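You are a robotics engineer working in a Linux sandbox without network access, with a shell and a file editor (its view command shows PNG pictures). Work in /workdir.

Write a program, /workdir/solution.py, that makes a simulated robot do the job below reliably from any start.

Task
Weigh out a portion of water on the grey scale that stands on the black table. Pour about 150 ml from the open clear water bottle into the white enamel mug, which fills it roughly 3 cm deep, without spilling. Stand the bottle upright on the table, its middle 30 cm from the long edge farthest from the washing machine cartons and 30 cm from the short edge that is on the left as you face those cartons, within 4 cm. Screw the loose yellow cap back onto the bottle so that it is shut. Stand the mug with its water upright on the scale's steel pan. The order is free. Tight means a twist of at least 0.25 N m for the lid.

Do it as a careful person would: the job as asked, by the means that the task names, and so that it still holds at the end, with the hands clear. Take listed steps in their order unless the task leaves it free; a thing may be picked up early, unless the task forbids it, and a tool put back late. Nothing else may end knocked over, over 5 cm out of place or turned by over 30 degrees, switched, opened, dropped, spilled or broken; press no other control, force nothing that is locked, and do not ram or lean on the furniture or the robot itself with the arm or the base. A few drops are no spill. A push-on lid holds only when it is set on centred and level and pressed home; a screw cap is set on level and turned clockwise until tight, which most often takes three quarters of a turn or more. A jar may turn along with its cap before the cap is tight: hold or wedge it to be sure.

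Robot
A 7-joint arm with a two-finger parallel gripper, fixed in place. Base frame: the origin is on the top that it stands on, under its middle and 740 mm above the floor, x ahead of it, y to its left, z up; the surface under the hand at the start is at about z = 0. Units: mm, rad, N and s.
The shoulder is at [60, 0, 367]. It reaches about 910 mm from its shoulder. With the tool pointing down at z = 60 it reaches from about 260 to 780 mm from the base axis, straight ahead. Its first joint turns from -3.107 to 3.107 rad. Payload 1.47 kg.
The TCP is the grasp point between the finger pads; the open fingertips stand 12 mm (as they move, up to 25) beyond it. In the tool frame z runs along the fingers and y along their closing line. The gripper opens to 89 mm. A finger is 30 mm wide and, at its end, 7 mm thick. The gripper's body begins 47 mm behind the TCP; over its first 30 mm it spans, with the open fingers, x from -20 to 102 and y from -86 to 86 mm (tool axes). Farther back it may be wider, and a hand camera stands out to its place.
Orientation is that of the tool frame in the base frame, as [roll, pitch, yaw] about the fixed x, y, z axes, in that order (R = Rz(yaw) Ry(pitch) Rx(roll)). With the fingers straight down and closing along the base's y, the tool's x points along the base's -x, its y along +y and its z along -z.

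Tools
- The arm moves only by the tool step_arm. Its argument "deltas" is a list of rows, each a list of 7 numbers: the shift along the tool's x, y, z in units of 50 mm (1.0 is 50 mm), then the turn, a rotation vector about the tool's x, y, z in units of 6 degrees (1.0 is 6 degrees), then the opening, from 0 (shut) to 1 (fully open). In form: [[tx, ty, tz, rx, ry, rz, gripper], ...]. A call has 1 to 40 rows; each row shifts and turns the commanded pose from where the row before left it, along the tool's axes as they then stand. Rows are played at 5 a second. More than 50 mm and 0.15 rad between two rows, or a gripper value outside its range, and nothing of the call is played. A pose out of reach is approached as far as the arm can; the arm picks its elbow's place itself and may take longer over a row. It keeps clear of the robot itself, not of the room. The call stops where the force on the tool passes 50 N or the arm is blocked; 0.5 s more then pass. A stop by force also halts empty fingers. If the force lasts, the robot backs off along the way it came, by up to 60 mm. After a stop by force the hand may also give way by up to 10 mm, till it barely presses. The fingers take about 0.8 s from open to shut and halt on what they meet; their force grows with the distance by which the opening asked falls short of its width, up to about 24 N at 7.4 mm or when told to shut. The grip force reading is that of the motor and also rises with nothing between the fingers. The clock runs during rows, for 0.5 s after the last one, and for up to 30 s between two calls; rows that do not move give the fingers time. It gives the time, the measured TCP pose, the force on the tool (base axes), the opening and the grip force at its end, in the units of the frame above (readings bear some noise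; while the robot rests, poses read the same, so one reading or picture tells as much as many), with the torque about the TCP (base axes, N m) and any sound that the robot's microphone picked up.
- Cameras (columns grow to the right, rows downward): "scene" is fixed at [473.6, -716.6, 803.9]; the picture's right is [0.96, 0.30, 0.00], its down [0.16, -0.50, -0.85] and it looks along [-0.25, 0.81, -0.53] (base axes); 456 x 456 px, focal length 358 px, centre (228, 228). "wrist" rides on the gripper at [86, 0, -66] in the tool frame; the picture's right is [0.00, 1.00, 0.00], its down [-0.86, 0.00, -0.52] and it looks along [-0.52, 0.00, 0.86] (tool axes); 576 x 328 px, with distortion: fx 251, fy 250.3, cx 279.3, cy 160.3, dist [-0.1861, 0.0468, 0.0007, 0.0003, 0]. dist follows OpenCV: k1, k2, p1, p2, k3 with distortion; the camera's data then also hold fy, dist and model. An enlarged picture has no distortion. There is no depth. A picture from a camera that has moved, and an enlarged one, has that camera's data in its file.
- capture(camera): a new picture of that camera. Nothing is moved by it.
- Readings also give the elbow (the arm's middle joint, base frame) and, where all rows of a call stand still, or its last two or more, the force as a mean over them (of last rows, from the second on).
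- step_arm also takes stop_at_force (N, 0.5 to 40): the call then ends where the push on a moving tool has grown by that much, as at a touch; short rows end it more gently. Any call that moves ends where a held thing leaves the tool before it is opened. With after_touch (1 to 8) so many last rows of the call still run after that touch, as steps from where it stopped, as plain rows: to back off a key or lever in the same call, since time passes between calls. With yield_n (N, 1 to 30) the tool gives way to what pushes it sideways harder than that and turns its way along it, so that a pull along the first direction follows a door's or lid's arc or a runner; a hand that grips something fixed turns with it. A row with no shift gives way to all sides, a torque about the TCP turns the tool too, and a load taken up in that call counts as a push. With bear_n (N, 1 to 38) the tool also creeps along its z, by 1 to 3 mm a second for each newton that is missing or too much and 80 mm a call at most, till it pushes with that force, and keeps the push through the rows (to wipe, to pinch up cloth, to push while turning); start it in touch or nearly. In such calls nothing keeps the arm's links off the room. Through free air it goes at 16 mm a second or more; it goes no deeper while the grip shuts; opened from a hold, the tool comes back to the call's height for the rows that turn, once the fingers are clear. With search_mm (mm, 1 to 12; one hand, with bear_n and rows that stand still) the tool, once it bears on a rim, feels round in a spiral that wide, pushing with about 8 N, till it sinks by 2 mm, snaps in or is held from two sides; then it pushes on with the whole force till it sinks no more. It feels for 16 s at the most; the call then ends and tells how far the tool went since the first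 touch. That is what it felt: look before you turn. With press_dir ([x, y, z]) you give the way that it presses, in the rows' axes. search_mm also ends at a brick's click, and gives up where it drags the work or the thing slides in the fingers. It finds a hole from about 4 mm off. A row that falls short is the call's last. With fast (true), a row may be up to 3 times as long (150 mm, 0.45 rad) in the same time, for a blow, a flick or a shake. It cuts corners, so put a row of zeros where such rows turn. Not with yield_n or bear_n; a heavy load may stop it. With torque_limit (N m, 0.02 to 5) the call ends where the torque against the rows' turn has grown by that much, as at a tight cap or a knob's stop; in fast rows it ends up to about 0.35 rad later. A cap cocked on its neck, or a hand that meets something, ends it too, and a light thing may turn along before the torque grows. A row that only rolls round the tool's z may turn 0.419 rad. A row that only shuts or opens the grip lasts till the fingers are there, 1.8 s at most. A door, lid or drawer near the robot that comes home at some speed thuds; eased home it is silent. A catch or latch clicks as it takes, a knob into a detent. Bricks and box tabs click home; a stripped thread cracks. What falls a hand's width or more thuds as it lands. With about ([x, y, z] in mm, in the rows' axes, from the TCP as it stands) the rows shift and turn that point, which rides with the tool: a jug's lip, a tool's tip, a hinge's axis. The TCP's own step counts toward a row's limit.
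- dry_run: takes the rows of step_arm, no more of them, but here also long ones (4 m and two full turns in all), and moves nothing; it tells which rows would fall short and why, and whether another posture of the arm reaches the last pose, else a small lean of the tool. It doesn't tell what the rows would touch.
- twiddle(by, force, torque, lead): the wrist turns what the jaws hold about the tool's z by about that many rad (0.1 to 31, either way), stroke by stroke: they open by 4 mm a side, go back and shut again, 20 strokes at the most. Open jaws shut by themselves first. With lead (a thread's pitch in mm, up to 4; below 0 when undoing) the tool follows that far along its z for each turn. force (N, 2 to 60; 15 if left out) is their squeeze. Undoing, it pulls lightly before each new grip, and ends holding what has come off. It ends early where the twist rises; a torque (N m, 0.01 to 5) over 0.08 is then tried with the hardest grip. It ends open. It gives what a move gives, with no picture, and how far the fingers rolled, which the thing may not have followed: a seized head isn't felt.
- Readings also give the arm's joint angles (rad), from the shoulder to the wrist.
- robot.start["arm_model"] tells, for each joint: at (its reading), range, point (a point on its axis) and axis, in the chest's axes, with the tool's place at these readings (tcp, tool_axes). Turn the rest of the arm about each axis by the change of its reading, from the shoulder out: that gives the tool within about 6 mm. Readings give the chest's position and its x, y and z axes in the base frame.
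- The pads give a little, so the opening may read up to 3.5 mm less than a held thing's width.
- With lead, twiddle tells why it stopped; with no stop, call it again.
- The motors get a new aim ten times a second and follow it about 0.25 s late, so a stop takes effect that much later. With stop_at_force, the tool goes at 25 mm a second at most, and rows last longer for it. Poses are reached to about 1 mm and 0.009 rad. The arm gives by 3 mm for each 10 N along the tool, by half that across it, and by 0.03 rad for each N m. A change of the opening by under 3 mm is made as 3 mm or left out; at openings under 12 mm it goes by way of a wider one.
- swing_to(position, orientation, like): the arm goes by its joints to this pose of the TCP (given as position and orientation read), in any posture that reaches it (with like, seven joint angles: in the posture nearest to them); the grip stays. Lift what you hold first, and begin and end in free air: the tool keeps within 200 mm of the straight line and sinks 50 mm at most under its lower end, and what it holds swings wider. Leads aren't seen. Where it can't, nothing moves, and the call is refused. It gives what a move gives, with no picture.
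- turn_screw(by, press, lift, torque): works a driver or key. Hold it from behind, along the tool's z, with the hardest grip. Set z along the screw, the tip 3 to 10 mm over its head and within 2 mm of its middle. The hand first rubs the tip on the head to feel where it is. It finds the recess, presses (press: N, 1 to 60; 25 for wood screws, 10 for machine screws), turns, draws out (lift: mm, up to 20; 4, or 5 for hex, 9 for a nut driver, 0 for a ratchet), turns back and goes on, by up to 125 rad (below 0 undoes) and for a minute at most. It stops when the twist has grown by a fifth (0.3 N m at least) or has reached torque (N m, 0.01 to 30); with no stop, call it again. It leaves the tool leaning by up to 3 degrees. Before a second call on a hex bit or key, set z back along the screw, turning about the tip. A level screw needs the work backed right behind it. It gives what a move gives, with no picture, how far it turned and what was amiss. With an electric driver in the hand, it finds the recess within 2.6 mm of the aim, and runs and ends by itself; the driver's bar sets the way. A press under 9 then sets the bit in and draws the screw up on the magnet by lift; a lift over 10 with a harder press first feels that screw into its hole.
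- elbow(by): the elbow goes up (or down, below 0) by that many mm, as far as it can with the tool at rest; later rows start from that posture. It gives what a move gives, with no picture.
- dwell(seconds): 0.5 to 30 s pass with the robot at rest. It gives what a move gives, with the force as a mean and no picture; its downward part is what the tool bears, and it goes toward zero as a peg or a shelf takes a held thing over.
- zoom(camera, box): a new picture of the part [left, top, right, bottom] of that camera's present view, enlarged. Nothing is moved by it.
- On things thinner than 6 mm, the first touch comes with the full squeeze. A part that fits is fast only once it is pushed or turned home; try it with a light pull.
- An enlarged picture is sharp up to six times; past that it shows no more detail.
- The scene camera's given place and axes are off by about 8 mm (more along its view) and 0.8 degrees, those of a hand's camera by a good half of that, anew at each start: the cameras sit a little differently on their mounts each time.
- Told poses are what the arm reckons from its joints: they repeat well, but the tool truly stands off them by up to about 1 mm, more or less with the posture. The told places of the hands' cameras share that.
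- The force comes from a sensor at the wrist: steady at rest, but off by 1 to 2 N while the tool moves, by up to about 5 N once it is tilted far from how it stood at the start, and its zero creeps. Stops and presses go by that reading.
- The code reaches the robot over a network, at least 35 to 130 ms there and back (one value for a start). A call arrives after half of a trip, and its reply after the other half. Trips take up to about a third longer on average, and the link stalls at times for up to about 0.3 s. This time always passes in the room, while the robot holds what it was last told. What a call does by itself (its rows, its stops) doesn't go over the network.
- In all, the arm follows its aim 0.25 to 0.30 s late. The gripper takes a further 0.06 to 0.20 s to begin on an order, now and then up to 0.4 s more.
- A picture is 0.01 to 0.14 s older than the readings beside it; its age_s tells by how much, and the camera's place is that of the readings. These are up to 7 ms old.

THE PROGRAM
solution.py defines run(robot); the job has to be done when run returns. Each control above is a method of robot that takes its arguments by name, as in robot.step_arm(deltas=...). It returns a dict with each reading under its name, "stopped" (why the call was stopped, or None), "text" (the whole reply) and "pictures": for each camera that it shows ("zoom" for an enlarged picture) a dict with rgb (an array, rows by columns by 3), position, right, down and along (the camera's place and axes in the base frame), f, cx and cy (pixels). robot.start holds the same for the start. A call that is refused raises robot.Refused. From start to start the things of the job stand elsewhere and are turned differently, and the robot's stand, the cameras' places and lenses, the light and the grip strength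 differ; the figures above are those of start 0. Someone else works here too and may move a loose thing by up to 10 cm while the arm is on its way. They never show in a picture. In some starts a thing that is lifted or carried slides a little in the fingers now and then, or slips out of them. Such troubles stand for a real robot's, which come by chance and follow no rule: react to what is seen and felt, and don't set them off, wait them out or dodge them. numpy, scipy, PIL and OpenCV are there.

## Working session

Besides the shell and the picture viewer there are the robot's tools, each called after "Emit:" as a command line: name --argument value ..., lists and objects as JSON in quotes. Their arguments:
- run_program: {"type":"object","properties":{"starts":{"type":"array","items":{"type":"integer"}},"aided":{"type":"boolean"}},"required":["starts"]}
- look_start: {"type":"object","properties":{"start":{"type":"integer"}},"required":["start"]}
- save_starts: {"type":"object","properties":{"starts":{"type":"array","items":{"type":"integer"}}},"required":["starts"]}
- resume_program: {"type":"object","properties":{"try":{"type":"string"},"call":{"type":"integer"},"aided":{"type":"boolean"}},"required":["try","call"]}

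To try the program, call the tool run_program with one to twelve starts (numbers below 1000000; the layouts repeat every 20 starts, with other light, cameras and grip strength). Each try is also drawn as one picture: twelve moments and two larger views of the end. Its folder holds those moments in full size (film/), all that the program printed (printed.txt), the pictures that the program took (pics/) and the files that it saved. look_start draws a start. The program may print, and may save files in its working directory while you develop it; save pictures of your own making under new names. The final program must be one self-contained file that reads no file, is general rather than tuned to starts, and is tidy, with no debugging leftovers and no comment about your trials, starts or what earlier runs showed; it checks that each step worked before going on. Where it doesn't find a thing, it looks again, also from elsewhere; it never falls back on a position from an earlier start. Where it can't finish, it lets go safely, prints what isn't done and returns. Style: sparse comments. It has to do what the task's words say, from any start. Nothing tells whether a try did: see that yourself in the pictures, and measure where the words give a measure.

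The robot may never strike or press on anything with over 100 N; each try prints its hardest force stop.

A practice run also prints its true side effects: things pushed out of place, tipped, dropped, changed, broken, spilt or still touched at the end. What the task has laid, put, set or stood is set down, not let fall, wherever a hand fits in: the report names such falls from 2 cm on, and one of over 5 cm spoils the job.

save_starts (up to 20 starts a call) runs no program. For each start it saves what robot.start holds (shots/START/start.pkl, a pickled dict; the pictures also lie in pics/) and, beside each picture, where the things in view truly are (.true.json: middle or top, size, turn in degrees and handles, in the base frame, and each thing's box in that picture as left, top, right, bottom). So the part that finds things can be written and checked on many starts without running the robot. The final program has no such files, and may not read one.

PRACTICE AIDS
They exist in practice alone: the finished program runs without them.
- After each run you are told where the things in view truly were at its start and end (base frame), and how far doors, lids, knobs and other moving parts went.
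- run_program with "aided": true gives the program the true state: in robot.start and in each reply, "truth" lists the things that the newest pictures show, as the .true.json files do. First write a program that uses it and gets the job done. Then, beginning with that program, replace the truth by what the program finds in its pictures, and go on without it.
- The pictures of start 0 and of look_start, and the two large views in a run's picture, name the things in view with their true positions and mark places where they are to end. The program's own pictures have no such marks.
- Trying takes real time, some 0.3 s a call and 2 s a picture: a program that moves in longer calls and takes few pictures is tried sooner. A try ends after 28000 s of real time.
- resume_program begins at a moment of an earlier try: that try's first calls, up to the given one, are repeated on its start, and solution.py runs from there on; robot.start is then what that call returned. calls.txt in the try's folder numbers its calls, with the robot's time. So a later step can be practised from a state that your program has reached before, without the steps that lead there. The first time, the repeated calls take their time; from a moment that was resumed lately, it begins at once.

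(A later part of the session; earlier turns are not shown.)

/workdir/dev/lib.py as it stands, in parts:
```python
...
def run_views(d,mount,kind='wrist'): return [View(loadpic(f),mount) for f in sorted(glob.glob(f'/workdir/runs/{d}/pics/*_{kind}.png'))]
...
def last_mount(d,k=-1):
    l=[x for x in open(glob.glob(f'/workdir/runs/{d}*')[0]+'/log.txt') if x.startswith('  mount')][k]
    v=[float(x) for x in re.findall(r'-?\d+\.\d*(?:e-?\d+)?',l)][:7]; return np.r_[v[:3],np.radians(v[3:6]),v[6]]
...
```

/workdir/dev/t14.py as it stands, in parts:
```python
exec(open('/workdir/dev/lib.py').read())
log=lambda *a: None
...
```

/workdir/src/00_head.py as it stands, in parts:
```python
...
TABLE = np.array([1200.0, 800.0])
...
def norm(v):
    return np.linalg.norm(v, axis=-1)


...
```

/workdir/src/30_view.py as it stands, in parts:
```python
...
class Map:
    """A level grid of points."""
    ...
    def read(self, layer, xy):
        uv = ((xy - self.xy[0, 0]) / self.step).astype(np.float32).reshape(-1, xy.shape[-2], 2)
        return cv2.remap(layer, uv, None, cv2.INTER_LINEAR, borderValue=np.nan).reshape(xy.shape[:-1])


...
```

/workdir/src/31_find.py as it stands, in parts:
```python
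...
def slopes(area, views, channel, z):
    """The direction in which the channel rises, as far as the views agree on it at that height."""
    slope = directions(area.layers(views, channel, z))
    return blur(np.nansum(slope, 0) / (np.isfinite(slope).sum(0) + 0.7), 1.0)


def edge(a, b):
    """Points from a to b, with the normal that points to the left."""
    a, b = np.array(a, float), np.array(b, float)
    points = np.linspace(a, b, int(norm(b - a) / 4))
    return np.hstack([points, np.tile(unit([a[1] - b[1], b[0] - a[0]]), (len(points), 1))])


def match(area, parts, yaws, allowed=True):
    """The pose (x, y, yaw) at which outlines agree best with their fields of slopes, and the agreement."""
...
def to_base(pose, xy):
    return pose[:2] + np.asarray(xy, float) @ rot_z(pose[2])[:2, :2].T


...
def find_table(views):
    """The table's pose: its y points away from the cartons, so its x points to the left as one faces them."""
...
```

```bash
cd /workdir; cat src/30_view.py src/31_find.py src/35_eyes.py
```

```text
# ---------------------------------------------------------------- pictures

CAMERA = np.array([86.4, 0.0, -66.0])
CAMERA_AXES = np.array([[0, -0.8562, -0.5167], [1, 0, 0], [0, -0.5167, 0.8562]])


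class View:
    """A picture of the wrist camera. mount is the correction of its told place: shift, turn and focal length."""

    def __init__(self, picture, mount, width=FULL_OPEN):
        self.rgb = np.asarray(picture["rgb"], np.float32)
        self.told = np.array(picture["position"], float)
        self.told_axes = Rotation.from_matrix(np.array([picture[k] for k in ("right", "down", "along")]).T).as_matrix()
        self.focal = np.array([picture["f"], picture.get("fy") or picture["f"]], float)
        self.centre = np.array([picture["cx"], picture["cy"]], float)
        self.dist = np.zeros(5) if picture.get("dist") is None else np.array(picture["dist"], float)
        self.mount = mount
        self.width = width

    @property
    def position(self):
        return self.told + self.told_axes @ self.mount[:3]

    @property
    def axes(self):
        return self.told_axes @ rot(self.mount[3:6])

    def project(self, points):
        d = (points - self.position) @ self.axes
        depth = np.where(d[..., 2] > 0.3 * norm(d), d[..., 2], np.nan)
        x, y = d[..., 0] / depth, d[..., 1] / depth
        k1, k2, p1, p2, k3 = self.dist
        r2 = x * x + y * y
        k = 1 + r2 * (k1 + r2 * (k2 + r2 * k3))
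        bent = np.stack([x * k + 2 * p1 * x * y + p2 * (r2 + 2 * x * x), y * k + p1 * (r2 + 2 * y * y) + 2 * p2 * x * y], -1)
        return bent * self.focal * (1 + self.mount[6]) + self.centre

    def hidden(self, points):
        """Which points lie behind the hand."""
        d = (points - self.position) @ self.axes @ CAMERA_AXES.T
        eye = CAMERA + CAMERA_AXES @ self.mount[:3]
        slack = 3 if self.mount.any() else 9
        tip = 25 - 13 * (self.width / FULL_OPEN) ** 2.5 + slack
        hidden = np.zeros(points.shape[:-1], bool)
        for x in (15 + slack, 5, -5, -15 - slack):
            t = (x - eye[0]) / np.minimum(d[..., 0], -1e-6)
            y, z = np.abs(eye[1] + t * d[..., 1]) - self.width / 2, eye[2] + t * d[..., 2]
            hidden |= (t < 1) & (z < tip) & ((y > -slack) | (z < slack - 44)) & (y < 8 + slack + 0.45 * (tip - z))
        return hidden

    def sample(self, image, points):
        """The image's values at these points of the room; nan where they can't be seen."""
        uv = self.project(points)
        seen = np.all((uv >= 1) & (uv <= np.array(image.shape[1::-1]) - 2), -1) & ~self.hidden(points)
        uv = np.where(seen[..., None], uv, 0).astype(np.float32).reshape(-1, points.shape[-2], 2)
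        values = cv2.remap(image, uv, None, cv2.INTER_LINEAR).reshape(seen.shape + image.shape[2:])
        values[~seen] = np.nan
        return values


class Map:
    """A level grid of points."""

    def __init__(self, centre, half, step):
        self.step = step
        ticks = np.arange(-round(half / step), round(half / step) + 1) * step
        self.xy = np.asarray(centre, float)[:2] + np.stack(np.meshgrid(ticks, ticks), -1)

    def layers(self, views, channel, z):
        points = at_height(self.xy, z)
        return np.array([view.sample(channel(view.rgb), points) for view in views])

    def read(self, layer, xy):
        uv = ((xy - self.xy[0, 0]) / self.step).astype(np.float32).reshape(-1, xy.shape[-2], 2)
        return cv2.remap(layer, uv, None, cv2.INTER_LINEAR, borderValue=np.nan).reshape(xy.shape[:-1])


def quantile(values, share=0.5, least=1):
    """Along the first axis, leaving out what wasn't seen."""
    values = np.sort(values, 0)
    count = np.isfinite(values).sum(0)
    place = np.maximum(count - 1, 0) * share
    low, high = (np.take_along_axis(values, k.astype(int)[None], 0)[0] for k in (np.floor(place), np.ceil(place)))
    return np.where(count >= least, low + (high - low) * (place % 1), np.nan).astype(np.float32)


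def lightness(rgb):
    return np.log(rgb[..., 0] + rgb[..., 1] + 16)


def yellowness(rgb):
    r, g, b = np.moveaxis(rgb, -1, 0)
    return 3 * (np.minimum(r, 1.3 * g) - b) / (r + b + 24)


# ---------------------------------------------------------------- finding things

def greenness(rgb):
    r, g, b = np.moveaxis(rgb, -1, 0)
    return np.maximum(g - np.maximum(r, b) - 20, 0) / 60


def table_tone(rgb):
    return lightness(rgb) - 2 * np.log((rgb[..., 2] + 8) / (rgb[..., 1] + 8))


def whiteness(rgb):
    return 1.3 * np.log(rgb[..., :2].min(-1) + 80)


def blur(layer, sigma):
    return cv2.GaussianBlur(np.nan_to_num(layer).astype(np.float32), (0, 0), sigma)


def directions(layers):
    slope = np.stack(np.gradient(layers, axis=(2, 1)), -1)
    return slope / (norm(slope)[..., None] + 0.12)


def correlate(field, kernel):
    return cv2.filter2D(np.float32(field), -1, np.float32(kernel), borderType=cv2.BORDER_CONSTANT)


def slopes(area, views, channel, z):
    """The direction in which the channel rises, as far as the views agree on it at that height."""
    slope = directions(area.layers(views, channel, z))
    return blur(np.nansum(slope, 0) / (np.isfinite(slope).sum(0) + 0.7), 1.0)


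def edge(a, b):
    """Points from a to b, with the normal that points to the left."""
    a, b = np.array(a, float), np.array(b, float)
    points = np.linspace(a, b, int(norm(b - a) / 4))
    return np.hstack([points, np.tile(unit([a[1] - b[1], b[0] - a[0]]), (len(points), 1))])


def match(area, parts, yaws, allowed=True):
    """The pose (x, y, yaw) at which outlines agree best with their fields of slopes, and the agreement."""
    best = -np.inf, None
    for yaw in yaws:
        R, total = rot_z(yaw)[:2, :2], 0
        for field, outline in parts:
            cell = np.round(outline[:, :2] @ R.T / area.step).astype(int)
            reach = np.abs(cell).max()
            kernel = np.zeros((2 * reach + 1, 2 * reach + 1, field.shape[2]), np.float32)
            weight = outline[:, 2:] @ R.T if field.shape[2] == 2 else outline[:, 2:]
            np.add.at(kernel, (cell[:, 1] + reach, cell[:, 0] + reach), weight)
            total = total + sum(correlate(field[..., k], kernel[..., k]) for k in range(field.shape[2]))
        total = np.where(allowed, total, -np.inf)
        if total.max() > best[0]:
            best = total.max(), np.r_[area.xy.reshape(-1, 2)[total.argmax()], yaw]
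    return best[1], best[0] / sum(len(outline) for _, outline in parts)


def to_base(pose, xy):
    return pose[:2] + np.asarray(xy, float) @ rot_z(pose[2])[:2, :2].T


def to_local(pose, xy):
    return (np.asarray(xy, float)[..., :2] - pose[:2]) @ rot_z(pose[2])[:2, :2]


def on_table(table, xy, inset=0.0):
    return np.all(np.abs(to_local(table, xy)) < TABLE / 2 - inset, -1)


def find_table(views):
    """The table's pose: its y points away from the cartons, so its x points to the left as one faces them."""
    area = Map((150, 0), 1350, 7)
    x, y = TABLE / 2
    corners = [(x, y), (x, -y), (-x, -y), (-x, y)]
    outline = np.vstack([edge(corners[k - 1], corners[k]) for k in range(4)])
    parts = [(slopes(area, views, table_tone, 0), outline)]
    table, _ = match(area, parts, np.radians(np.arange(0, 180, 1.5)), norm(area.xy) < 750)
    table, score = match(area, parts, table[2] + np.radians(np.arange(-1.2, 1.3, 0.3)), norm(area.xy - table[:2]) < 40)
    brown = []
    for side in (-1, 1):
        points = at_height(to_base(table, np.stack(grid(np.arange(-600, 601, 30), side * np.arange(850, 1051, 50)), -1)), 0)
        seen = quantile(np.array([view.sample(yellowness(view.rgb), points) for view in views]))
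        brown.append(np.sum(seen > 0.3) / (np.isfinite(seen).sum() + 10))
    if score < 0.08 or abs(brown[0] - brown[1]) < 0.25:
        return None
    return table + [0, 0, np.pi * (brown[1] > brown[0])]


def find_scale(views, table):
    """The pose of the pan's middle; its y points toward the display."""
    pan = np.vstack([edge((157, -110), (157, 110)), edge((150, 120), (-150, 120)), edge((-157, 110), (-157, -110))])
    apron = np.vstack([edge((-157, -120), (-157, -198)), edge((-155, -200), (155, -200)), edge((157, -198), (157, -120))])
    text = np.stack([np.linspace(-30, 30, 15), np.full(15, DISPLAY_Y), np.full(15, 10)], -1)
    scale = np.r_[table[:2], 0]
    for half, step, yaws in ((800, 7, np.arange(0, 360, 3)), (300, 3, np.arange(-3, 3.1, 0.75))):
        area = Map(scale, half, step)
        green = blur(np.minimum(quantile(area.layers(views, greenness, DISPLAY_Z), 1), 1), 20 / step)
        parts = [(slopes(area, views, lightness, PAN_Z), pan), (slopes(area, views, lightness, 48), apron),
                 (green[..., None], text)]
        scale, score = match(area, parts, scale[2] + np.radians(yaws), on_table(table, area.xy))
    return scale if score > 0.12 else None


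def find_clutter(views, table, known):
    """Prisms over the coloured things on the table that are no part of the job."""
    area = Map(table, 740, 5)
    warm = quantile(area.layers(views, yellowness, 45)) > 0.2
    warm &= on_table(table, area.xy, 15) & np.all([norm(area.xy - xy) > 75 for xy in known], 0)
    warm = cv2.morphologyEx(np.uint8(warm), cv2.MORPH_OPEN, np.ones((3, 3)))
    count, labels = cv2.connectedComponents(cv2.dilate(warm, np.ones((9, 9))))
    shapes = []
    for k in range(1, count):
        if warm[labels == k].sum() > 40:
            centre, size, angle = cv2.minAreaRect(np.float32(area.xy[labels == k]))
            shapes.append(prism(centre, 0, 125, np.array(size) / 2, 12, np.radians(angle)))
    return shapes


class Round:
    """A kind of round thing. Going outward, its channel falls at its radius and may rise at another.
    That outline lies from low to high above what it stands on, and a neck may stand up inside it."""

    def __init__(self, name, channel, radius, low, high, rise=None, neck=0.0):
        self.name, self.channel, self.radius, self.low, self.high = name, channel, radius, low, high
        self.rise, self.neck = rise, neck
        self.z = (low + high) / 2

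    def candidates(self, views, area, allowed, base=0.0, slack=0.0):
        """Likely places with their scores, best first."""
        eye = views[0].position - at_height(area.xy.mean((0, 1)), base + self.z)
        stretch = eye[:2] / max(eye[2], 60) * (self.high - self.low) / 2 * (len(views) == 1)
        offset = Map((0, 0), self.radius + 8 + norm(stretch), area.step).xy
        offset = offset - np.clip(offset @ stretch / (stretch @ stretch + 1e-6), -1, 1)[..., None] * stretch
        r = norm(offset) + 1e-6
        band = np.exp(-((r - self.radius) / area.step / 1.2) ** 2)
        weight = band / band.sum()
        if self.rise:
            band = np.exp(-((r - self.rise) / area.step) ** 2)
            weight = 0.6 * weight - 0.4 * band / band.sum()
        inward = -offset / r[..., None]
        sectors = [(weight * np.maximum(inward @ way, 0) ** 4)[..., None] * inward * 16 / 3 for way in heading(circle(6))]
        reach = np.ones((2 * round(slack / area.step) + 1,) * 2)
        total, count = 0, 0
        for view in views:
            slope = directions(area.layers([view], self.channel, base + self.z))[0]
            seen = correlate(np.isfinite(slope[..., 0]), np.abs(weight))
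            slope = np.nan_to_num(slope)
            parts = [correlate(slope[..., 0], k[..., 0]) + correlate(slope[..., 1], k[..., 1]) for k in sectors]
            score = np.sort(parts, 0)[:4].mean(0)
            total, count = total + cv2.dilate(score, reach) + 0.1 * score, count + seen ** 3
        score = np.where(allowed, total / (count + 0.4), 0)
        found = []
        while len(found) < 4 and score.max() > 0.06:
            xy = area.xy.reshape(-1, 2)[score.argmax()]
            around = at_height(xy + (self.radius + 8) * heading(circle(24)), base + self.z)
            if not quantile(np.ravel([view.sample(yellowness(view.rgb), around) for view in views])) > 0.35:
                found.append((xy, score.max()))
            score[norm(area.xy - xy) < 45] = 0
        return found

    def fit(self, view, centre, share=0.5):
        """The middle of the outline near this point; None if it isn't there."""
        image = cv2.GaussianBlur(self.channel(view.rgb), (0, 0), 1.0)
        radius, eye = self.radius, view.position - centre
        pixel = norm(eye) / view.focal[0]
        ways = heading(circle(90))
        if self.neck:
            sight = radius * ways[:, None] + np.linspace(0, self.neck / eye[2], 8)[:, None] * (eye[:2] - radius * ways)[:, None]
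            ways = ways[norm(sight).min(1) > radius - 2]
        out = at_height(ways, 0)
        for span, gate in ((5.0, 1.2), (2.5, 0.6), (1.5, 0.45)):
            span, gate = span + pixel, gate * max(1, self.radius / 25) + 0.2 * pixel
            near = np.sum(out * (view.position - centre - radius * out), 1) > 0
            rim = centre + np.where(near, -1, 1)[:, None] * (self.high - self.low) / 2 * UP
            steps = np.arange(-span, span + 0.01, 0.1) + radius
            profile = view.sample(image, rim[:, None] + out[:, None] * steps[:, None])
            fall = np.nan_to_num(profile[:, :-8] - profile[:, 8:], nan=-1)
            edge_at = steps[4:-4][fall.argmax(1)]
            usable = (fall.max(1) > 0.04) & np.isfinite(profile).all(1)
            if usable.mean() < share:
                return None
            terms = np.c_[ways, np.ones(len(ways))][usable]
            solution = least_squares(lambda x: np.r_[terms @ x - edge_at[usable], 1.5 * (x[2] - self.radius)],
                                     [0, 0, radius], loss="cauchy", f_scale=gate / 2).x
            agreeing = np.sum(np.abs(terms @ solution - edge_at[usable]) < gate) / len(ways)
            centre, radius = centre + at_height(solution, 0), solution[2]
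        self.last = round(float(radius), 2), round(float(agreeing), 2), len(ways)  #dev
        return centre if agreeing >= share and abs(radius - self.radius) < 0.08 * self.radius + 0.5 * pixel else None

    def gone(self, view, xy, ground):
        """Whether the picture shows that the thing has left that place."""
        inner, outer = (view.sample(self.channel(view.rgb), at_height(xy + r * heading(circle(60)), ground + self.z))
                        for r in (self.radius - 1.5, self.radius + 3))
        log('  there', self.name, np.isfinite(inner).sum(), quantile(inner), quantile(inner - outer))  #dev
        if self.channel is yellowness:
            return bool(quantile(inner, least=10) < 0.25)
        return bool(quantile(inner - outer, least=10) < 0.06)


CAP = Round("cap", yellowness, CAP_R - 0.7, 0, CAP_H - 1)
RING = Round("bottle", yellowness, CAP_R - 0.2, RING_Z - 2, RING_Z + 2, rise=12, neck=BOTTLE_H - RING_Z)
CAPPED = Round("bottle", yellowness, CAP_R - 0.7, RING_Z - 2, SHUT_H - 1)
MUG = Round("mug", whiteness, MUG_R - 1.5, MUG_H - 1, MUG_H - 1)
MUG_ON_PAN = Round("mug", whiteness, MUG_R - 1.7, MUG_H - 1, MUG_H - 1, rise=MUG_R + 1)


def find_handle(view, xy, ground):
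    """The direction of the mug's handle: a bright bar with darker flanks."""
    angles = circle(120)
    along, across = heading(angles)[:, None, None], heading(angles + np.pi / 2)[:, None, None]
    places = xy + along * np.arange(50, 69, 3)[:, None] + across * np.array([0, 13, -13])[:, None, None]
    bar, left, right = np.moveaxis(view.sample(whiteness(view.rgb), at_height(places, ground + 68)), 1, 0)
    score = np.nan_to_num(bar - np.fmax(left, right)).mean(1)
    score = score + np.roll(score, 1) + np.roll(score, -1)
    return angles[score.argmax()] if score.max() > 0.3 else None


class Eyes:
    """Takes pictures with the wrist camera, and learns from them how the camera really sits on the hand."""

    def __init__(self, arm):
        self.arm = arm
        self.mount = np.zeros(7)
        self.sightings = []
        self.stays = []

    def view(self):
        return View(self.arm.robot.capture(camera="wrist")["pictures"]["wrist"], self.mount, self.arm.width)

    def enlarged(self, view, points):
        uv = view.project(points)
        if not np.isfinite(uv).all():
            return view
        size = np.array(view.rgb.shape[1::-1])
        half = size / 2 * np.clip(np.max(np.ptp(uv, axis=0) / size), 1 / 6, 1)
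        middle = np.clip((uv.min(0) + uv.max(0)) / 2, half, size - half)
        box = np.round(np.r_[middle - half, middle + half]).astype(int).tolist()
        return View(self.arm.robot.zoom(camera="wrist", box=box)["pictures"]["zoom"], self.mount, self.arm.width)

    def locate(self, kind, guess, ground=0.0, reach=130.0, view=None):
        """The place of that thing within reach of the guess, or None."""
        view = view or self.view()
        area = Map(guess, reach + kind.radius + 12, 1.2)
        for xy, score in kind.candidates([view], area, norm(area.xy - guess) < reach, ground)[:2]:
            around = xy + (1.3 * kind.radius + 8) * heading(circle(8))
            near = self.enlarged(view, np.vstack([at_height(around, ground + z) for z in (kind.low, kind.high)]))
            centre = kind.fit(near, at_height(xy, ground + kind.z))
            log('locate', kind.name, guess.round(1), round(float(score), 2), centre, getattr(kind, 'last', None))  #dev
            if centre is not None:
                return self.sighted(kind, near, centre) if not ground else centre[:2]
        return None

    def sighted(self, kind, view, centre):
        """Adds a sighting to the thing's present stay, or begins a new stay if the thing has moved."""
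        stay = max((k for k, (other, _) in enumerate(self.stays) if other is kind), default=None)
        if stay is None or norm(self.stays[stay][1] - centre[:2]) > (22 if len(self.sightings) < 12 else 5):
            stay = len(self.stays)
            self.stays.append((kind, centre[:2]))
        ray = (centre - view.position) @ view.axes
        self.sightings.append((view.told, view.told_axes, ray / ray[2] * [1 + self.mount[6], 1 + self.mount[6], 1], kind.z, stay))
        self.calibrate()
        return self.stays[stay][1]

    def forget(self, kind):
        self.stays = [(None if other is kind else other, xy) for other, xy in self.stays]

    def calibrate(self):
        told, axes, rays, z, stay = (np.array(column) for column in zip(*self.sightings))
        error = 0.3 + (told[:, 2] - z) / 700

        def misses(x):
            eye = told + axes @ x[:3]
            way = turn(axes @ rot(x[3:6]), rays / [1 + x[6], 1 + x[6], 1])
            hit = eye + way * ((z - eye[:, 2]) / way[:, 2])[:, None]
            miss = (hit[:, :2] - x[7:].reshape(-1, 2)[stay]) / error[:, None]
            return np.r_[(miss / (1 + miss ** 2 / 4) ** 0.25).ravel(), x[:7] / [4, 4, 6, 0.008, 0.008, 0.008, 0.002]]
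        x = least_squares(misses, np.r_[self.mount, np.ravel([xy for _, xy in self.stays])], x_scale="jac").x
        self.mount[:] = x[:7]
        self.stays = [(kind, xy) for (kind, _), xy in zip(self.stays, x[7:].reshape(-1, 2))]
        log('  mount', x[:3], np.degrees(x[3:6]), round(x[6], 4), 'miss', misses(x)[-9:-7] * error[-1], x[7:].reshape(-1, 2)[stay[-1]])  #dev

    def grip_on_bottle(self, view=None):
        """How far the upright bottle in the hand stands ahead of and above its proper place, told by its ring."""
        view = view or self.view()
        yaw, yellow = yaw_of(self.arm.R), np.minimum(yellowness(view.rgb), 0.7)
        ahead, up = grid(np.arange(-16, 16.1, 0.5), np.arange(-55, 8.1, 0.5))
        centres = self.arm.p + at_height(ahead[:, None] * heading(yaw), RING_Z - GRIP_Z + up)

        def shade(radius, angles, z):
            values = view.sample(yellow, centres[:, None] + at_height(radius * heading(yaw + np.pi + np.array(angles)), z))
            return np.nan_to_num(values).mean(1)
        front, sides = np.linspace(-1.1, 1.1, 11), [-1.3, -1.2, 1.2, 1.3]
        score = (shade(CAP_R, front, 0) + shade(CAP_R, front, -1.5) + shade(CAP_R - 1, sides, -0.5)
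                 - shade(CAP_R, front, -3.5) - shade(CAP_R + 1.5, sides, -0.5))
        best = score.argmax()
        log('in hand', ahead[best], up[best], round(float(score[best]), 2), self.arm.width)  #dev
        return np.array([ahead[best], up[best]]) if score[best] > 0.9 else None

    def display(self, scale):
        """The number that the scale shows, or None."""
        def face(x, z):
            x, z = np.broadcast_arrays(x, z)
            return at_height(to_base(scale, np.stack([x, np.full(x.shape, DISPLAY_Y)], -1)), DISPLAY_Z + z)
        view = self.view()
        x, z = np.meshgrid(np.arange(-100, 100, 1.0), np.arange(55, -55, -1.0))
        lit = np.nan_to_num(view.sample(greenness(view.rgb), face(x, z))) > 0.6
        if lit.sum() < 50:
            return None
        x, z = np.median(x[lit]), np.median(z[lit])
        view = self.enlarged(view, face(x + np.array([-65, 65, 65, -65]), z + np.array([-28, -28, 28, 28])))
        text = view.sample(view.rgb, face(*np.meshgrid(x + np.arange(-62, 62, 0.4), z + np.arange(26, -26, -0.4))))
        keep('text', text)  #dev
        return read_number(np.nan_to_num(text))


def glyphs(rgb):
    """The signs of a line of lit text, from left to right, each on a grid of 8 by 12."""
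    dark, bright = np.percentile(rgb[30:-30, 50:-50, 1], [45, 96])
    lit = np.clip((blur(rgb[..., 1], 0.8) - dark) / (bright - dark + 1), 0, 1)
    _, labels, boxes, _ = cv2.connectedComponentsWithStats(np.uint8(lit > 0.6), connectivity=4)
    found = []
    for left, top, width, height, _ in sorted(boxes[1:].tolist()):
        if not 40 < height < 72 or left == 0 or left + width == lit.shape[1]:
            continue
        for part in np.array_split(lit[top:top + height, left:left + width], max(1, round(width / height / 0.74)), 1):
            found.append(cv2.resize(part, (8, 12), interpolation=cv2.INTER_AREA))
    return found


def read_number(rgb):
    """The number before the unit, or None."""
    shades = np.array([[" .+#".index(c) / 3 for c in row] for row in DIGITS])
    templates = np.array([shades[:, 9 * k:9 * k + 8] for k in range(10)])
    misses = [np.mean((templates - sign) ** 2, (1, 2)) for sign in glyphs(rgb)[:-1]]
    if not misses or any(miss.min() > 0.05 for miss in misses):
        return None
    return int("".join(str(miss.argmin()) for miss in misses))
```

```bash
cd /workdir; cat src/10_kin.py; cat dev/harness.py dev/x1.py dev/sm.sh dev/lib.py dev/mk.py
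```

```text
# ---------------------------------------------------------------- kinematics and clearance

# Spheres (link, x, y, z, radius) that cover the arm with all joints at zero.
LINK_SPHERES = np.array([
    (2, 60, 50, 367, 50), (2, 60, 95, 365, 50), (2, 60, 95, 420, 48), (2, 60, 90, 470, 48), (2, 60, 45, 480, 48),
    (2, 60, 0, 490, 48), (2, 60, 0, 540, 46), (3, 75, 10, 595, 50), (3, 112, 0, 660, 50), (3, 108, 45, 650, 50),
    (4, 112, -45, 660, 48), (4, 112, -85, 660, 46), (4, 75, -80, 715, 42), (4, 40, -50, 770, 46),
    (4, 35, 0, 735, 48), (4, 35, 0, 785, 48), (4, 35, 0, 830, 46), (5, 35, 0, 872, 46), (5, 35, -35, 910, 36),
    (5, 35, -65, 950, 32), (5, 35, -62, 1002, 42), (6, 35, -25, 1002, 42), (6, 35, 15, 1002, 44),
    (6, -5, 5, 1002, 44), (6, -41, 0, 985, 47), (6, -41, 0, 1035, 42), (7, -41, 0, 1085, 41)], float)
# Spheres (x, y, z, radius) of the gripper's body and its camera, in tool axes.
HAND_SPHERES = np.array([
    (0, 0, -125, 40), (0, 22, -92, 32), (0, -22, -92, 32), (0, 24, -64, 24), (0, -24, -64, 24),
    (-42, 0, -105, 22), (0, 50, -160, 14), (0, -50, -160, 14), (50, 0, -100, 13), (70, 0, -85, 13),
    (90, 0, -68, 20)], float)
NOTHING = np.zeros((0, 4))


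def prism(xy, z0, z1, half=(0, 0), radius=0.0, yaw=0.0):
    """An upright box with rounded corners; with no half sizes, a cylinder."""
    return np.array([xy[0], xy[1], z0, z1, half[0], half[1], radius, yaw], float)


OWN_STAND = [prism((-2, 38), 0, 100, (140, 176)), prism((-105, 170), 0, 900, radius=36),
             prism(SHOULDER, 0, 420, radius=56)]


def distance(points, shapes):
    """Distance from each point to the nearest of the prisms."""
    best = np.full(points.shape[:-1], 1e4, points.dtype)
    for x, y, z0, z1, hx, hy, radius, yaw in np.reshape(shapes, (-1, 8)).tolist():
        dx, dy = points[..., 0] - x, points[..., 1] - y
        if hx or hy:
            c, s = float(np.cos(yaw)), float(np.sin(yaw))
            a, b = np.abs(c * dx + s * dy) - hx, np.abs(c * dy - s * dx) - hy
            side = np.hypot(np.maximum(a, 0), np.maximum(b, 0)) + np.minimum(np.maximum(a, b), 0) - radius
        else:
            side = np.hypot(dx, dy) - radius
        top = np.maximum(z0 - points[..., 2], points[..., 2] - z1)
        gap = np.hypot(np.maximum(side, 0), np.maximum(top, 0)) + np.minimum(np.maximum(side, top), 0)
        best = np.minimum(best, gap)
    return best


class Space:
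    """What a move has to keep clear of, and what the hand looks like meanwhile."""

    def __init__(self, shapes, width=FULL_OPEN, load=NOTHING):
        self.shapes = shapes
        y = width / 2
        fingers = [(0, side * (y + out), z, 17) for side in (1, -1) for out, z in ((25, -55), (15, -25), (4, 6))]
        self.tool = np.vstack([HAND_SPHERES, fingers, load])


class Kinematics:
    def __init__(self, model, chest):
        self.lo, self.hi = np.array(model["range"]).T
        self._set(np.array(model["point"]) + chest, unit(model["axis"]), np.array(model["tcp"]) + chest,
                  Rotation.from_matrix(np.array(model["tool_axes"]).T).as_matrix())
        p, R, points, axes, _ = self.forward(-np.array([model["at"]]))
        self._set(points[0], axes[0], p[0], R[0])
        self.link = LINK_SPHERES[:, 0].astype(int) - 1
        self.random = np.random.default_rng(1)

    def _set(self, points, axes, tcp, tool):
        self.points, self.axes, self.tcp, self.tool = points, axes, tcp, tool
        self.skew = np.array([np.cross(np.eye(3), a) for a in axes])

    def forward(self, q):
        R, t = np.eye(3), np.zeros((len(q), 3))
        points, axes, links = [], [], []
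        for i, K in enumerate(self.skew):
            points.append(R @ self.points[i] + t)
            R = R @ (np.eye(3) + np.sin(q[:, i, None, None]) * K + (1 - np.cos(q[:, i, None, None])) * (K @ K))
            t = points[-1] - R @ self.points[i]
            axes.append(R @ self.axes[i])
            links.append((R, t))
        return R @ self.tcp + t, R @ self.tool, np.stack(points, 1), np.stack(axes, 1), links

    def jacobian(self, q):
        p, R, points, axes, _ = self.forward(q)
        return p, R, np.concatenate([np.cross(axes, p[:, None] - points), axes], 2).transpose(0, 2, 1)

    def solve(self, q, p, R, rounds, rest=None):
        """Least-motion inverse kinematics, as the arm itself moves; gives the joints and the miss in mm."""
        scale = np.array([1 / 300] * 3 + [1] * 3)
        for k in range(rounds + 1):
            p0, R0, J = self.jacobian(q)
            E = R @ R0.transpose(0, 2, 1)
            twist = np.stack([E[:, 2, 1] - E[:, 1, 2], E[:, 0, 2] - E[:, 2, 0], E[:, 1, 0] - E[:, 0, 1]], 1) / 2
            angle = np.arctan2(norm(twist), (np.trace(E, axis1=1, axis2=2) - 1) / 2)
            error = np.hstack([p - p0, twist * (angle / (norm(twist) + 1e-9))[:, None]]) * scale
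            if k == rounds:
                return q, 300 * norm(error)
            J = J * scale[:, None]
            pull = 0.25 * (rest - q) if rest is not None and k < rounds - 7 else np.zeros_like(q)
            Jt = J.transpose(0, 2, 1)
            step = pull + (Jt @ np.linalg.solve(J @ Jt + 1e-4 * np.eye(6), (error - turn(J, pull))[..., None]))[..., 0]
            q = np.clip(q + step / np.maximum(1, np.abs(step).max(1, keepdims=True) / 0.5), self.lo, self.hi)

    def postures(self, p, R, tries):
        """Different postures for each pose, and the number of the pose that each belongs to."""
        index = np.repeat(np.arange(len(p)), tries)
        swivel = self.random.uniform(-0.9, 0.9, len(index))
        rest = np.tile([0, 0.4, 0, 1.8, 0, 0.8, 0], (len(index), 1))
        rest[:, 0], rest[:, 2] = azimuth((p - 220 * R[..., 2])[index]) + swivel, -0.8 * swivel
        seed = rest + self.random.uniform(-1, 1, rest.shape) * [0, 0, 0, 0, 2.7, 1.2, 2.4]
        rest[:, 4:] = 0.5 * (seed[:, 4:] + rest[:, 4:])
        q, miss = self.solve(seed, p[index], R[index], 22, rest)
        good = (miss < 0.5) & (self.slack(q) > 0.05)
        return q[good], index[good]

    def slack(self, q):
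        return np.minimum(q - self.lo, self.hi - q).min(-1)

    def clearance(self, q, space):
        p, R, _, _, links = self.forward(q)
        parts = [LINK_SPHERES[self.link == i, 1:4] @ A.transpose(0, 2, 1) + t[:, None] for i, (A, t) in enumerate(links)]
        centre = np.concatenate(parts + [space.tool[:, :3] @ R.transpose(0, 2, 1) + p[:, None]], 1).astype(np.float32)
        radius = np.r_[LINK_SPHERES[:, 4], space.tool[:, 3]].astype(np.float32)
        link = np.r_[self.link, np.full(len(space.tool), 7)]
        body = slice(0, len(LINK_SPHERES) + len(HAND_SPHERES))
        gaps = [centre[:, body, 2] - radius[body], distance(centre, space.shapes) - radius,
                distance(centre[:, link >= 3], OWN_STAND) - radius[link >= 3],
                distance(centre[:, link < 3], OWN_STAND[:2]) - radius[link < 3]]
        for a, b in ((link <= 2, link >= 4), ((link == 3) | (link == 4), link == 7)):
            A, B = centre[:, a], centre[:, b]
            square = (A * A).sum(2)[:, :, None] + (B * B).sum(2)[:, None] - 2 * A @ B.transpose(0, 2, 1)
            gaps.append((np.sqrt(np.maximum(square, 0)) - radius[a, None] - radius[b]).min(2) + 5)
        return np.min([g.min(1) for g in gaps], 0)

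    def follow(self, q, path, space, margin=None):
        """Follows paths (points, axes) from these postures. Gives the last postures and, for each path, its
        margin: the least clearance in mm, in which nearness to a joint's end counts too. Below 0 it fails."""
        q = q.copy()
        margin = np.full(len(q), 40.0) if margin is None else margin.copy()
        points, axes = path
        for k in range(points.shape[1]):
            live = np.flatnonzero(margin > 0)
            if not len(live):
                break
            new, miss = self.solve(q[live], points[live, k], axes[live, k], 2)
            leap = np.abs(new - q[live]).max(1)
            room = np.min([self.clearance(new, space) - 4, 150 * (self.slack(new) - 0.04), 150 * (0.4 - leap)], 0)
            margin[live] = np.where(miss < 1, np.minimum(margin[live], room), -1)
            q[live] = new
        return q, margin

    def route(self, start, goal, space):
        """Postures that lead from start to goal, joint by joint in straight lines, or None."""
        ends = self.clearance(np.array([start, goal]), space)

        def free(a, b):
            t = np.linspace(0, 1, int(np.abs(a - b).max() / 0.06) + 2)[:, None]
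            q = a + (b - a) * t
            need = np.minimum.reduce([ends[0] - 2 + 40 * np.abs(q - start).max(1),
                                      ends[1] - 2 + 40 * np.abs(q - goal).max(1), np.full(len(q), 25)])
            return bool(np.all(self.clearance(q, space) >= need))

        if free(start, goal):
            return [goal]
        trees = [[(start, None)], [(goal, None)]]
        low, high = np.minimum(start, goal) - 0.8, np.maximum(start, goal) + 0.8
        low[[1, 3]] = np.minimum(low[[1, 3]], [-0.8, 0.9])
        for k in range(1500):
            aim = np.clip(self.random.uniform(low, high), self.lo + 0.1, self.hi - 0.1)
            reached = []
            for tree in (trees[k % 2], trees[1 - k % 2]):
                near = tree[int(np.argmin([norm(node[0] - aim) for node in tree]))]
                if not reached:
                    aim = near[0] + (aim - near[0]) * min(1, 0.7 / norm(aim - near[0]))
                if not free(near[0], aim):
                    break
                tree.append((aim, near))
                reached.append(tree[-1])
            if len(reached) == 2:
                chains = [[], []]
                for chain, node in zip(chains, reached[::1 - 2 * (k % 2)]):
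                    while node:
                        chain.append(node[0])
                        node = node[1]
                todo, way = chains[0][::-1] + chains[1][1:], [start]
                while len(todo) > 1:
                    far = next((j for j in range(len(todo) - 1, 1, -1) if free(todo[0], todo[j])), 1)
                    todo = todo[far:]
                    way.append(todo[0])
                return way[1:]
        return None


def line(p0, p1, R, count):
    t = np.arange(1, count + 1)[:, None] / count
    points = p0[:, None] + (p1 - p0)[:, None] * t
    return points, np.broadcast_to(R[:, None], points.shape + (3,))


def arc(p0, p1, R, spin, count, rise=0.0, bulge=0.0):
    """A path round the shoulder from p0 to p1, on which the tool spins about the vertical by spin."""
    t = np.arange(1, count + 1) / count
    hump = np.sin(np.pi * t)
    r0, r1 = norm(p0[:, :2] - SHOULDER)[:, None], norm(p1[:, :2] - SHOULDER)[:, None]
    a0, a1 = azimuth(p0)[:, None], azimuth(p1)[:, None]
    xy = SHOULDER + (r0 + (r1 - r0) * t + bulge * hump)[..., None] * heading(a0 + (a1 - a0) * t)
    z = p0[:, 2:] + (p1 - p0)[:, 2:] * t + rise * np.tanh(3 * hump)
    return at_height(xy, z), rot_z(spin[:, None] * t) @ R[:, None]


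def spin_on_the_spot(p, R, spin, count):
    return arc(p, p, R, np.broadcast_to(spin, len(p)), count)


def join(*paths):
    return tuple(np.concatenate(part, 1) for part in zip(*paths))


def pick(path, index):
    return path[0][index], path[1][index]




import pickle as _pk
_LOG = []
_ROBOT = [None]
np.set_printoptions(precision=2, suppress=True, linewidth=200)
def log(*a):
    with open('log.txt', 'a') as f:
        print(*a, file=f)
def keep(name, im):
    _LOG.append(name)
    cv2.imwrite(f'keep_{name}_{len(_LOG):02d}.png', np.nan_to_num(im).clip(0, 255).astype(np.uint8)[..., ::-1])
_run = run
def run(robot):
    import traceback
    try:
        _run(robot)
    except Exception:
        log(traceback.format_exc()); print(traceback.format_exc()[-300:])


def run(robot):
    robot.start["arm_model"]=AM
    arm=Arm(robot); arm.opening=0.0; eyes=Eyes(arm); eyes.mount[:]=np.r_[2.81,-1.39,-5.85,np.radians([0.22,-0.01,-0.14]),0]
    c=np.array([354.9,-105.9]); R0=hand(yaw_of(arm.R))
    def tr():
        t={x['name']:x for x in robot.capture(camera='scene')['truth']}; b=t.get('water bottle'); return b and (b['centre'],b.get('tilt'),b['yaw'])
    for d,rad in (([0,0],0),([1.5,0],0),([-1,1.2],0),([1.5,1],2.0),([-2,1],2.0),([0,-2.2],2.0),([2,-1.5],2.5),([-2.5,-1],2.5),([0,3],3)):
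        arm.move_exactly(at_height(c,269),R0,60)
        v=eyes.view(); near=eyes.enlarged(v,at_height(c+30*heading(circle(8)),200)); c=RING.fit(near,at_height(c,200))[:2]
        R=rot_z(-STROKE)@R0
        arm.travel(spin_on_the_spot(arm.p[None],R0[None],-STROKE,8))
        arm.move_exactly(at_height(c+d,241.5),R,30)
        arm.touch(12,3); log('tap',d,rad,c,(arm.p-at_height(c,26.3)).round(1))
        p=arm.aim[0]; out=[]
        for part in np.split(np.linspace(0,1,37)[1:],3):
            if arm.p[2]<236: break
            poses=[(p+at_height(rad*t*heading(t*6*np.pi),0),rot_z(t*STROKE)@R) for t in part]
            arm.play(poses,bear_n=4); out.append((arm.p-at_height(c,26.3)).round(1))
        log('   ',*out,arm.force,tr())
        arm.sync(); arm.move(at_height(arm.aim[0],246),speed=15)
        turned=wrap(yaw_of(R0)-yaw_of(arm.R)-1.3)+1.3
        arm.travel(spin_on_the_spot(arm.p[None],arm.R[None],turned,8)); log('      ',tr(),arm.width)
#!/bin/bash
# sm.sh run : compact summary
for d in $(ls -d /workdir/runs/$1* | sort -t t -k3 -n); do echo "== $(basename $d)"; grep -E "^(TROUBLE|END|poured|held bottle|approach|cap set|cap top|checked|peek failed|swing|Traceback|slid|${2:-XXXX})" $d/log.txt | sed -e 's/array//g' -e 's/  */ /g' | cut -c1-${W:-130} | head -${N:-24}; grep '  press 42' $d/log.txt | awk '{gsub(/\]/,""); printf "%s ", $NF}' | sed 's/\. / /g'; echo; done
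import glob, sys, time, json, pickle
for f in sorted(glob.glob('/workdir/src/*.py')): exec(compile(open(f).read(),f,'exec'))
np.set_printoptions(precision=2,suppress=True,linewidth=160)
def loadpic(f):
    c=json.load(open(f.replace('.png','.json'))); c['rgb']=cv2.imread(f)[...,::-1].copy(); return c
def save(f,im): cv2.imwrite(f,np.ascontiguousarray(np.clip(np.nan_to_num(im),0,255).astype(np.uint8)[...,::-1]))
def rundir(i): return f'/workdir/runs/{"021" if i<10 else "022"}_start{i}'
def survey_views(i,mount=None):
    mount=np.zeros(7) if mount is None else mount
    return [View(loadpic(f),mount) for f in sorted(glob.glob(rundir(i)+'/pics/*_wrist.png'))[1:]]
def tile(ims,cols):
    ims=[np.dstack([m]*3) if m.ndim==2 else m for m in ims]
    H=max(m.shape[0] for m in ims); W=max(m.shape[1] for m in ims)
    ims=[np.pad(np.nan_to_num(m),((0,H-m.shape[0]+2),(0,W-m.shape[1]+2),(0,0))) for m in ims]
    while len(ims)%cols: ims.append(np.zeros_like(ims[0]))
    return np.vstack([np.hstack(ims[r:r+cols]) for r in range(0,len(ims),cols)])
def TR(i):
    T={}
    for c in ('scene','wrist'):
        for t in json.load(open(f'/workdir/shots/{i}/pics/000_{c}.true.json'))['things']: T[t['name']]=t
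    return T
def START(i): return pickle.load(open(f'/workdir/shots/{i}/start.pkl','rb'))
class FakeArm:
    def __init__(s,i):
        st=START(i); s.kin=Kinematics(st['arm_model'],np.array(st['chest position'])); s.q=np.array([0,-0.6,0,2.07,0,0.96,0.])
def true_room(i):
    T=TR(i); tb,sc=pickle.load(open(f'/workdir/dev/tb/tb{i}.pkl','rb'))
    r=Room(tb,sc); m=T['enamel mug']; r.handle=np.radians(m['yaw'])
    r.place={RING:np.array(T['water bottle']['centre'][:2]),MUG:np.array(m['centre'][:2])-16*heading(r.handle),CAP:np.array(T['lid']['centre'][:2]) if 'lid' in T else to_base(tb,(240,-180))}
    r.clutter=[prism(to_base(tb,(-480,-110)),0,125,(100,200),12,tb[2])]
    return r
def log(*a): print(*a)
def keep(*a): pass
def run_views(d,mount,kind='wrist'): return [View(loadpic(f),mount) for f in sorted(glob.glob(f'/workdir/runs/{d}/pics/*_{kind}.png'))]
import re
def last_mount(d,k=-1):
    l=[x for x in open(glob.glob(f'/workdir/runs/{d}*')[0]+'/log.txt') if x.startswith('  mount')][k]
    v=[float(x) for x in re.findall(r'-?\d+\.\d*(?:e-?\d+)?',l)][:7]; return np.r_[v[:3],np.radians(v[3:6]),v[6]]
def pic(d,n,w=88.8): return View(loadpic(glob.glob(f'/workdir/runs/{d}*/pics/{n:03d}_*.png')[0]),last_mount(d),w)
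def posed(v):
    class A: pass
    a=A(); a.R=v.told_axes@CAMERA_AXES.T; a.p=v.told-a.R@CAMERA; a.width=v.width; return a
import sys, cv2, numpy as np, glob
# mk.py run cols width numbers-or-files...  -> /tmp/m.png
run,cols,W=sys.argv[1],int(sys.argv[2]),int(sys.argv[3])
d=glob.glob(f'/workdir/runs/{run}*')[0]
ims=[]
for a in sys.argv[4:]:
    f=glob.glob(f'{d}/pics/{int(a):03d}_*.png')[0] if a.isdigit() else glob.glob(f'{d}/{a}')[0]
    m=cv2.imread(f); m=cv2.resize(m,(W,int(m.shape[0]*W/m.shape[1])),interpolation=cv2.INTER_AREA)
    cv2.putText(m,a[-12:],(3,12),0,0.4,(0,255,255)); ims.append(m)
H=max(i.shape[0] for i in ims)
ims=[cv2.copyMakeBorder(i,0,H-i.shape[0]+2,0,2,cv2.BORDER_CONSTANT) for i in ims]
while len(ims)%cols: ims.append(np.zeros_like(ims[0]))
cv2.imwrite('/tmp/m.png',np.vstack([np.hstack(ims[r:r+cols]) for r in range(0,len(ims),cols)]))
```

```bash
cd /workdir; for s in 2 4; do grep -E "^(  pour|poured|held bottle)" runs/026_start$s/log.txt | cut -c1-60 | awk '{printf "%s|", $0} END {print ""}' | sed 's/  pour //g' | cut -c1-2500; done; grep -E "^(stroke|cap top|  press|cap set)" runs/026_start2/log.txt | sed 's/  */ /g' | cut -c1-150 | head -50
```

```text
held bottle 58.8 423 [-0.05  0.08 -0.07]|230.4 67.0 0 None 58.8|233.2 69.2 -22 None 58.8|236.0 71.1 -20 None 58.8|238.2 72.7 -13 None 58.8|240.4 74.2 -13 None 58.8|242.6 75.5 -16 None 58.8|244.8 76.6 -18 None 58.8|247.1 77.6 -2 13 58.8|248.4 77.6 0 15 58.8|250.7 78.4 -11 4 58.8|252.9 79.2 -16 -2 58.8|255.1 79.8 -17 -3 58.8|257.3 80.4 -1 14 58.8|258.6 80.4 3 18 58.8|260.9 80.9 7 22 58.8|263.1 81.5 49 64 58.8|264.4 81.5 55 70 58.8|266.7 82.0 80 94 58.8|268.0 82.0 82 96 58.8|270.2 82.6 64 79 58.8|272.6 83.1 60 75 58.8|274.9 83.7 75 90 58.8|276.2 83.7 82 96 58.8|277.6 83.7 86 100 58.8|279.0 83.7 89 103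 58.8|280.4 83.7 91 106 58.8|282.6 84.2 83 97 58.8|284.8 84.8 104 119 58.8|poured 125 shown None tare 140|317.6 83.3 0 None 58.8|319.8 83.6 0 None 58.8|322.0 84.0 1 None 58.8|324.2 84.3 8 None 58.8|326.4 84.6 -12 None 58.8|328.6 84.9 -28 None 58.8|330.8 85.3 -25 None 58.8|333.1 85.6 -19 None 58.8|335.2 85.9 -15 None 58.8|337.5 86.3 3 25 58.8|poured 156 shown None tare 140|held bottle 31.2 300 [-0.03  0.   -0.01]|
held bottle 60.7 450 [ 0.1   0.01 -0.04]|256.9 58.9 0 None 60.7|259.7 61.9 -2 None 60.7|262.5 64.7 -2 None 60.7|265.3 67.1 -1 None 60.7|268.1 69.3 -12 None 60.7|270.9 71.2 -25 None 60.7|273.1 72.8 -20 None 60.7|275.3 74.3 -33 None 60.7|277.5 75.5 -31 None 60.7|279.7 76.6 -29 None 60.7|281.9 77.6 -28 None 60.7|284.1 78.5 -34 None 60.7|286.3 79.2 -34 None 60.7|288.5 79.8 1 32 60.7|289.9 79.8 8 39 60.7|292.1 80.4 19 50 60.7|294.3 81.0 25 57 60.7|296.5 81.5 13 44 60.7|298.7 82.1 28 59 60.7|300.1 82.1 38 69 60.7|301.4 82.1 42 73 60.7|303.6 82.6 58 89 60.7|305.0 82.6 60 91 60.7|307.2 83.2 59 90 60.7|309.4 83.7 66 97 60.7|310.8 83.7 72 103 60.7|312.2 83.7 77 109 60.7|poured 115 shown None tare 140|345.8 82.2 0 None 60.7|348.0 82.5 3 None 60.7|350.2 82.9 2 None 60.7|352.4 83.2 -3 None 60.7|354.6 83.5 13 12 60.7|356.0 83.5 17 16 60.7|357.4 83.5 16 15 60.7|359.6 83.9 3 2 60.7|361.8 84.2 10 9 60.7|364.0 84.5 30 29 60.7|poured 149 shown None tare 140|
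cap set (0, 0) True [ 354.56 -105.97 212.89] [-0.29 -0.15 -0.03] [ 0.03 -0.06 0. ] 31.5
cap set [ 1.93 -0.52] True [ 356.55 -106.89 212.69] [-0.16 0.06 0.23] [-0.02 0. 0. ] 31.5
cap set [-1.93 0.52] True [ 353.23 -105.29 212.69] [-0.19 0.12 -0.12] [-0.01 0. 0. ] 31.5
cap set [0.52 1.93] True [ 355.82 -104.52 212.71] [-0.25 0.01 0.32] [ 0. -0.02 0. ] 31.5
cap set [-0.52 -1.93] True [ 354.03 -107.91 212.79] [0.08 0.03 0.04] [-0.03 0.03 0. ] 31.5
cap set [ 4.35 -1.16] True [ 359.83 -106.69 212.59] [-0.25 -0.02 0. ] [ 0. -0.02 0. ] 31.5
cap set [-4.35 1.16] True [ 350.65 -104.59 213. ] [ 0.05 -0.14 -0.14] [ 0. -0.01 0. ] 31.5
cap set (0, 0) True [ 354.11 -105.51 206.3 ] [-0.56 -0.11 0.24] [ 0.05 -0.01 0. ] 31.5
stroke None [ 355.5 -105.8 231.3] [ 0.12 -0.04 0.03] [-0.8 0.9 4.3] 31.5
stroke None [ 355.7 -106.1 227.7] [ 0.03 -0.01 0.05] [-0.9 -0.1 4.6] 31.5
stroke None [ 355.2 -106.1 229.3] [0. 0.01 0.03] [ 0.9 -0.7 4.4] 31.2
stroke None [ 356. -105.9 228.6] [0.16 0.06 0.06] [-1.2 0.6 7. ] 31.2
stroke None [ 354.1 -105.9 228.7] [-0.01 0.15 0.03] [-0.8 -0.7 3.9] 31.2
cap top True [ 354.7 -106. 241.8]
 press 3 [ 354.6 -105.2 241.6] [ 0.34 -0.44] 14.4 [ -0.1 -0.4 2.3 50. -10. -10. ] 
 press 6 [ 354.2 -105.8 241.4] [ 0.29 -0.07] 14.4 [ 0.4 -0.5 5.7 30. -40. -10. ] 
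 press 12 [ 354.7 -105.9 241.3] [0.2 0.12] 14.4 [ 0.3 -1. 10.9 20. -30. -10. ] 
 press 20 [ 354.6 -106.2 241.1] [0.51 0.07] 14.4 [ -0.4 -0. 20.3 90. 50. -10. ] 
 press 28 [ 354.4 -106.3 240.2] [0.23 0.17] 17.7 [ -0.2 -0.8 28.2 -20. 160. 0. ] 
 press 36 [ 354.2 -106.5 240.6] [0.1 0.18] 10.5 [ 0.1 -1.3 35.3 10. 0. -10. ] 
 press 42 [ 354.4 -106.8 240.5] [0.06 0.33] 10.8 [ -0.2 -1. 42.6 30. 40. -10. ] 
 press 42 [ 354.6 -106.7 240.6] [-0.24 0.38] 10.8 [ 0. -0.9 42.9 -30. -50. -10. ] 
 press 42 [ 354.5 -107.3 240.4] [-0.11 0.46] 10.8 [ -0.4 0.4 40.5 0. -100. 190. ] 
 press 42 [ 354.5 -107.3 240.3] [0.13 0.45] 10.8 [ -1.2 -0.4 42.9 -20. -30. 220. ] 
 press 42 [ 354.3 -107.2 240.3] [0.24 0.44] 11.1 [ -0.8 -0.7 42.9 10. 40. 270. ] 
 press 42 [ 354.1 -107.6 240.2] [0.35 0.51] 11.1 [ -0.3 0.3 40.9 10. 20. 360. ] 
 press 42 [ 354. -107.5 240.1] [0.49 0.8 ] 11.1 [ -0.8 -0.9 42.7 -40. -30. 340. ] 
 press 28 [ 354. -107.7 240.3] [0.38 0.85] 10.8 [ -0.2 0.1 29. -20. -50. 150. ] 
 press 14 [ 353.8 -107.4 240.9] [0.37 0.68] 10.5 [ 1. 0.2 13. 0. -30. 40. ] 
```

```bash
cd /workdir; cat > dev/t15.py <<'EOF'
exec(open('/workdir/dev/lib.py').read())
G={1:(500,400),2:(150,-150),3:(550,350),4:(500,400),5:(0,-212),6:(550,350)}
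for s in range(1,7):
    d=f'026_start{s}'; m=last_mount(d)
    views=run_views(d,m)[1:14]
    t0=time.time(); table=find_table(views); t1=time.time()
    x,y=TABLE/2; corners=[(x,y),(x,-y),(-x,-y),(-x,y)]
    outline=np.vstack([edge(corners[k-1],corners[k]) for k in range(4)])
    area=Map(table,760,3)
    fine,score=match(area,[(slopes(area,views,table_tone,0),outline)],table[2]+np.radians(np.arange(-1.2,1.3,0.2)),norm(area.xy-table[:2])<25)
    print(s,to_base(table,(300,100)),round(np.degrees(table[2]),1),to_base(fine,(300,100)),round(np.degrees(fine[2]),1),round(score,2),G[s],round(t1-t0,1),round(time.time()-t1,1))
EOF
python dev/t15.py; grep -o '"name": "[^"]*"' shots/2/pics/000_scene.true.json | tr '\n' ' '; python - <<'EOF'
import json
for i in (1,2,5):
    j=json.load(open(f'/workdir/shots/{i}/pics/000_scene.true.json')); print({k:v for k,v in j.items() if k!='things'}, [ (t['name'],t.get('centre') or t.get('top'),t.get('yaw'),t.get('size')) for t in j['things'] if 'table' in t['name']])
EOF
```

```text
1 [499.52 392.43] -0.3 [501.83 397.52] 0.1 0.41 (500, 400) 2.8 1.7
2 [ 158.15 -146.97] 89.4 [ 156.05 -150.65] 89.8 0.47 (150, -150) 3.3 1.7
3 [548.52 350.43] -0.3 [548.52 347.43] -0.3 0.41 (550, 350) 3.3 1.2
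4 [499.52 392.43] -0.3 [499.17 396.48] -0.1 0.43 (500, 400) 2.7 1.3
5 [   7.16 -208.58] 135.0 [   4.16 -208.58] 135.0 0.38 (0, -212) 3.0 1.7
6 [548.52 343.43] -0.3 [551.52 346.43] -0.3 0.42 (550, 350) 2.7 1.3
"name": "water bottle" "name": "enamel mug" "name": "shop scale pan" "name": "shop scale" "name": "shop scale tare button" {'time_s': 0.0} []
{'time_s': 0.0} []
{'time_s': 0.0} []
```

```bash
cd /workdir; grep -hE "swing stopped|TROUBLE" runs/02[3-8]*/log.txt | cut -c1-260; grep -n -B3 -A2 -i "refus" runs/026_start1/calls.txt | cut -c1-260 | head -40
```

```text
TROUBLE the cap is not between the fingers 534 [495.2 396.5 228.9] 0.0
TROUBLE it found no way there; nothing moved 664 [ 25.8 409.1 589. ] 43.6
TROUBLE it found no way there; nothing moved 767 [ -2.6 359.9 549.6] 43.6
TROUBLE it found no way there; nothing moved 880 [154.1 516.4 758.2] 43.6
TROUBLE it found no way there; nothing moved 994 [ 85.6 407.7 568.8] 43.6
TROUBLE it found no way there; nothing moved 1091 [-237.8  382.9  524.2] 43.6
TROUBLE it found no way there; nothing moved 1205 [ 30.1 463.6 597.2] 43.6
TROUBLE the cap does not go onto the neck 494 [ 349.1 -104.2  244.2] 31.5
TROUBLE stopped in row 10: the held thing left the tool; the commanded pose is now the measured one 165 [328.   40.4 214.1] 0.0
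TROUBLE stopped in row 6: the held thing left the tool; the commanded pose is now the measured one 460 [489.3  69.9 141.7] 0.0
TROUBLE the cap is not tight 584 [503.1 397.1 265.3] 14.5
TROUBLE the cap is not between the fingers 513 [   5.4 -204.2  228.5] 0.0
```

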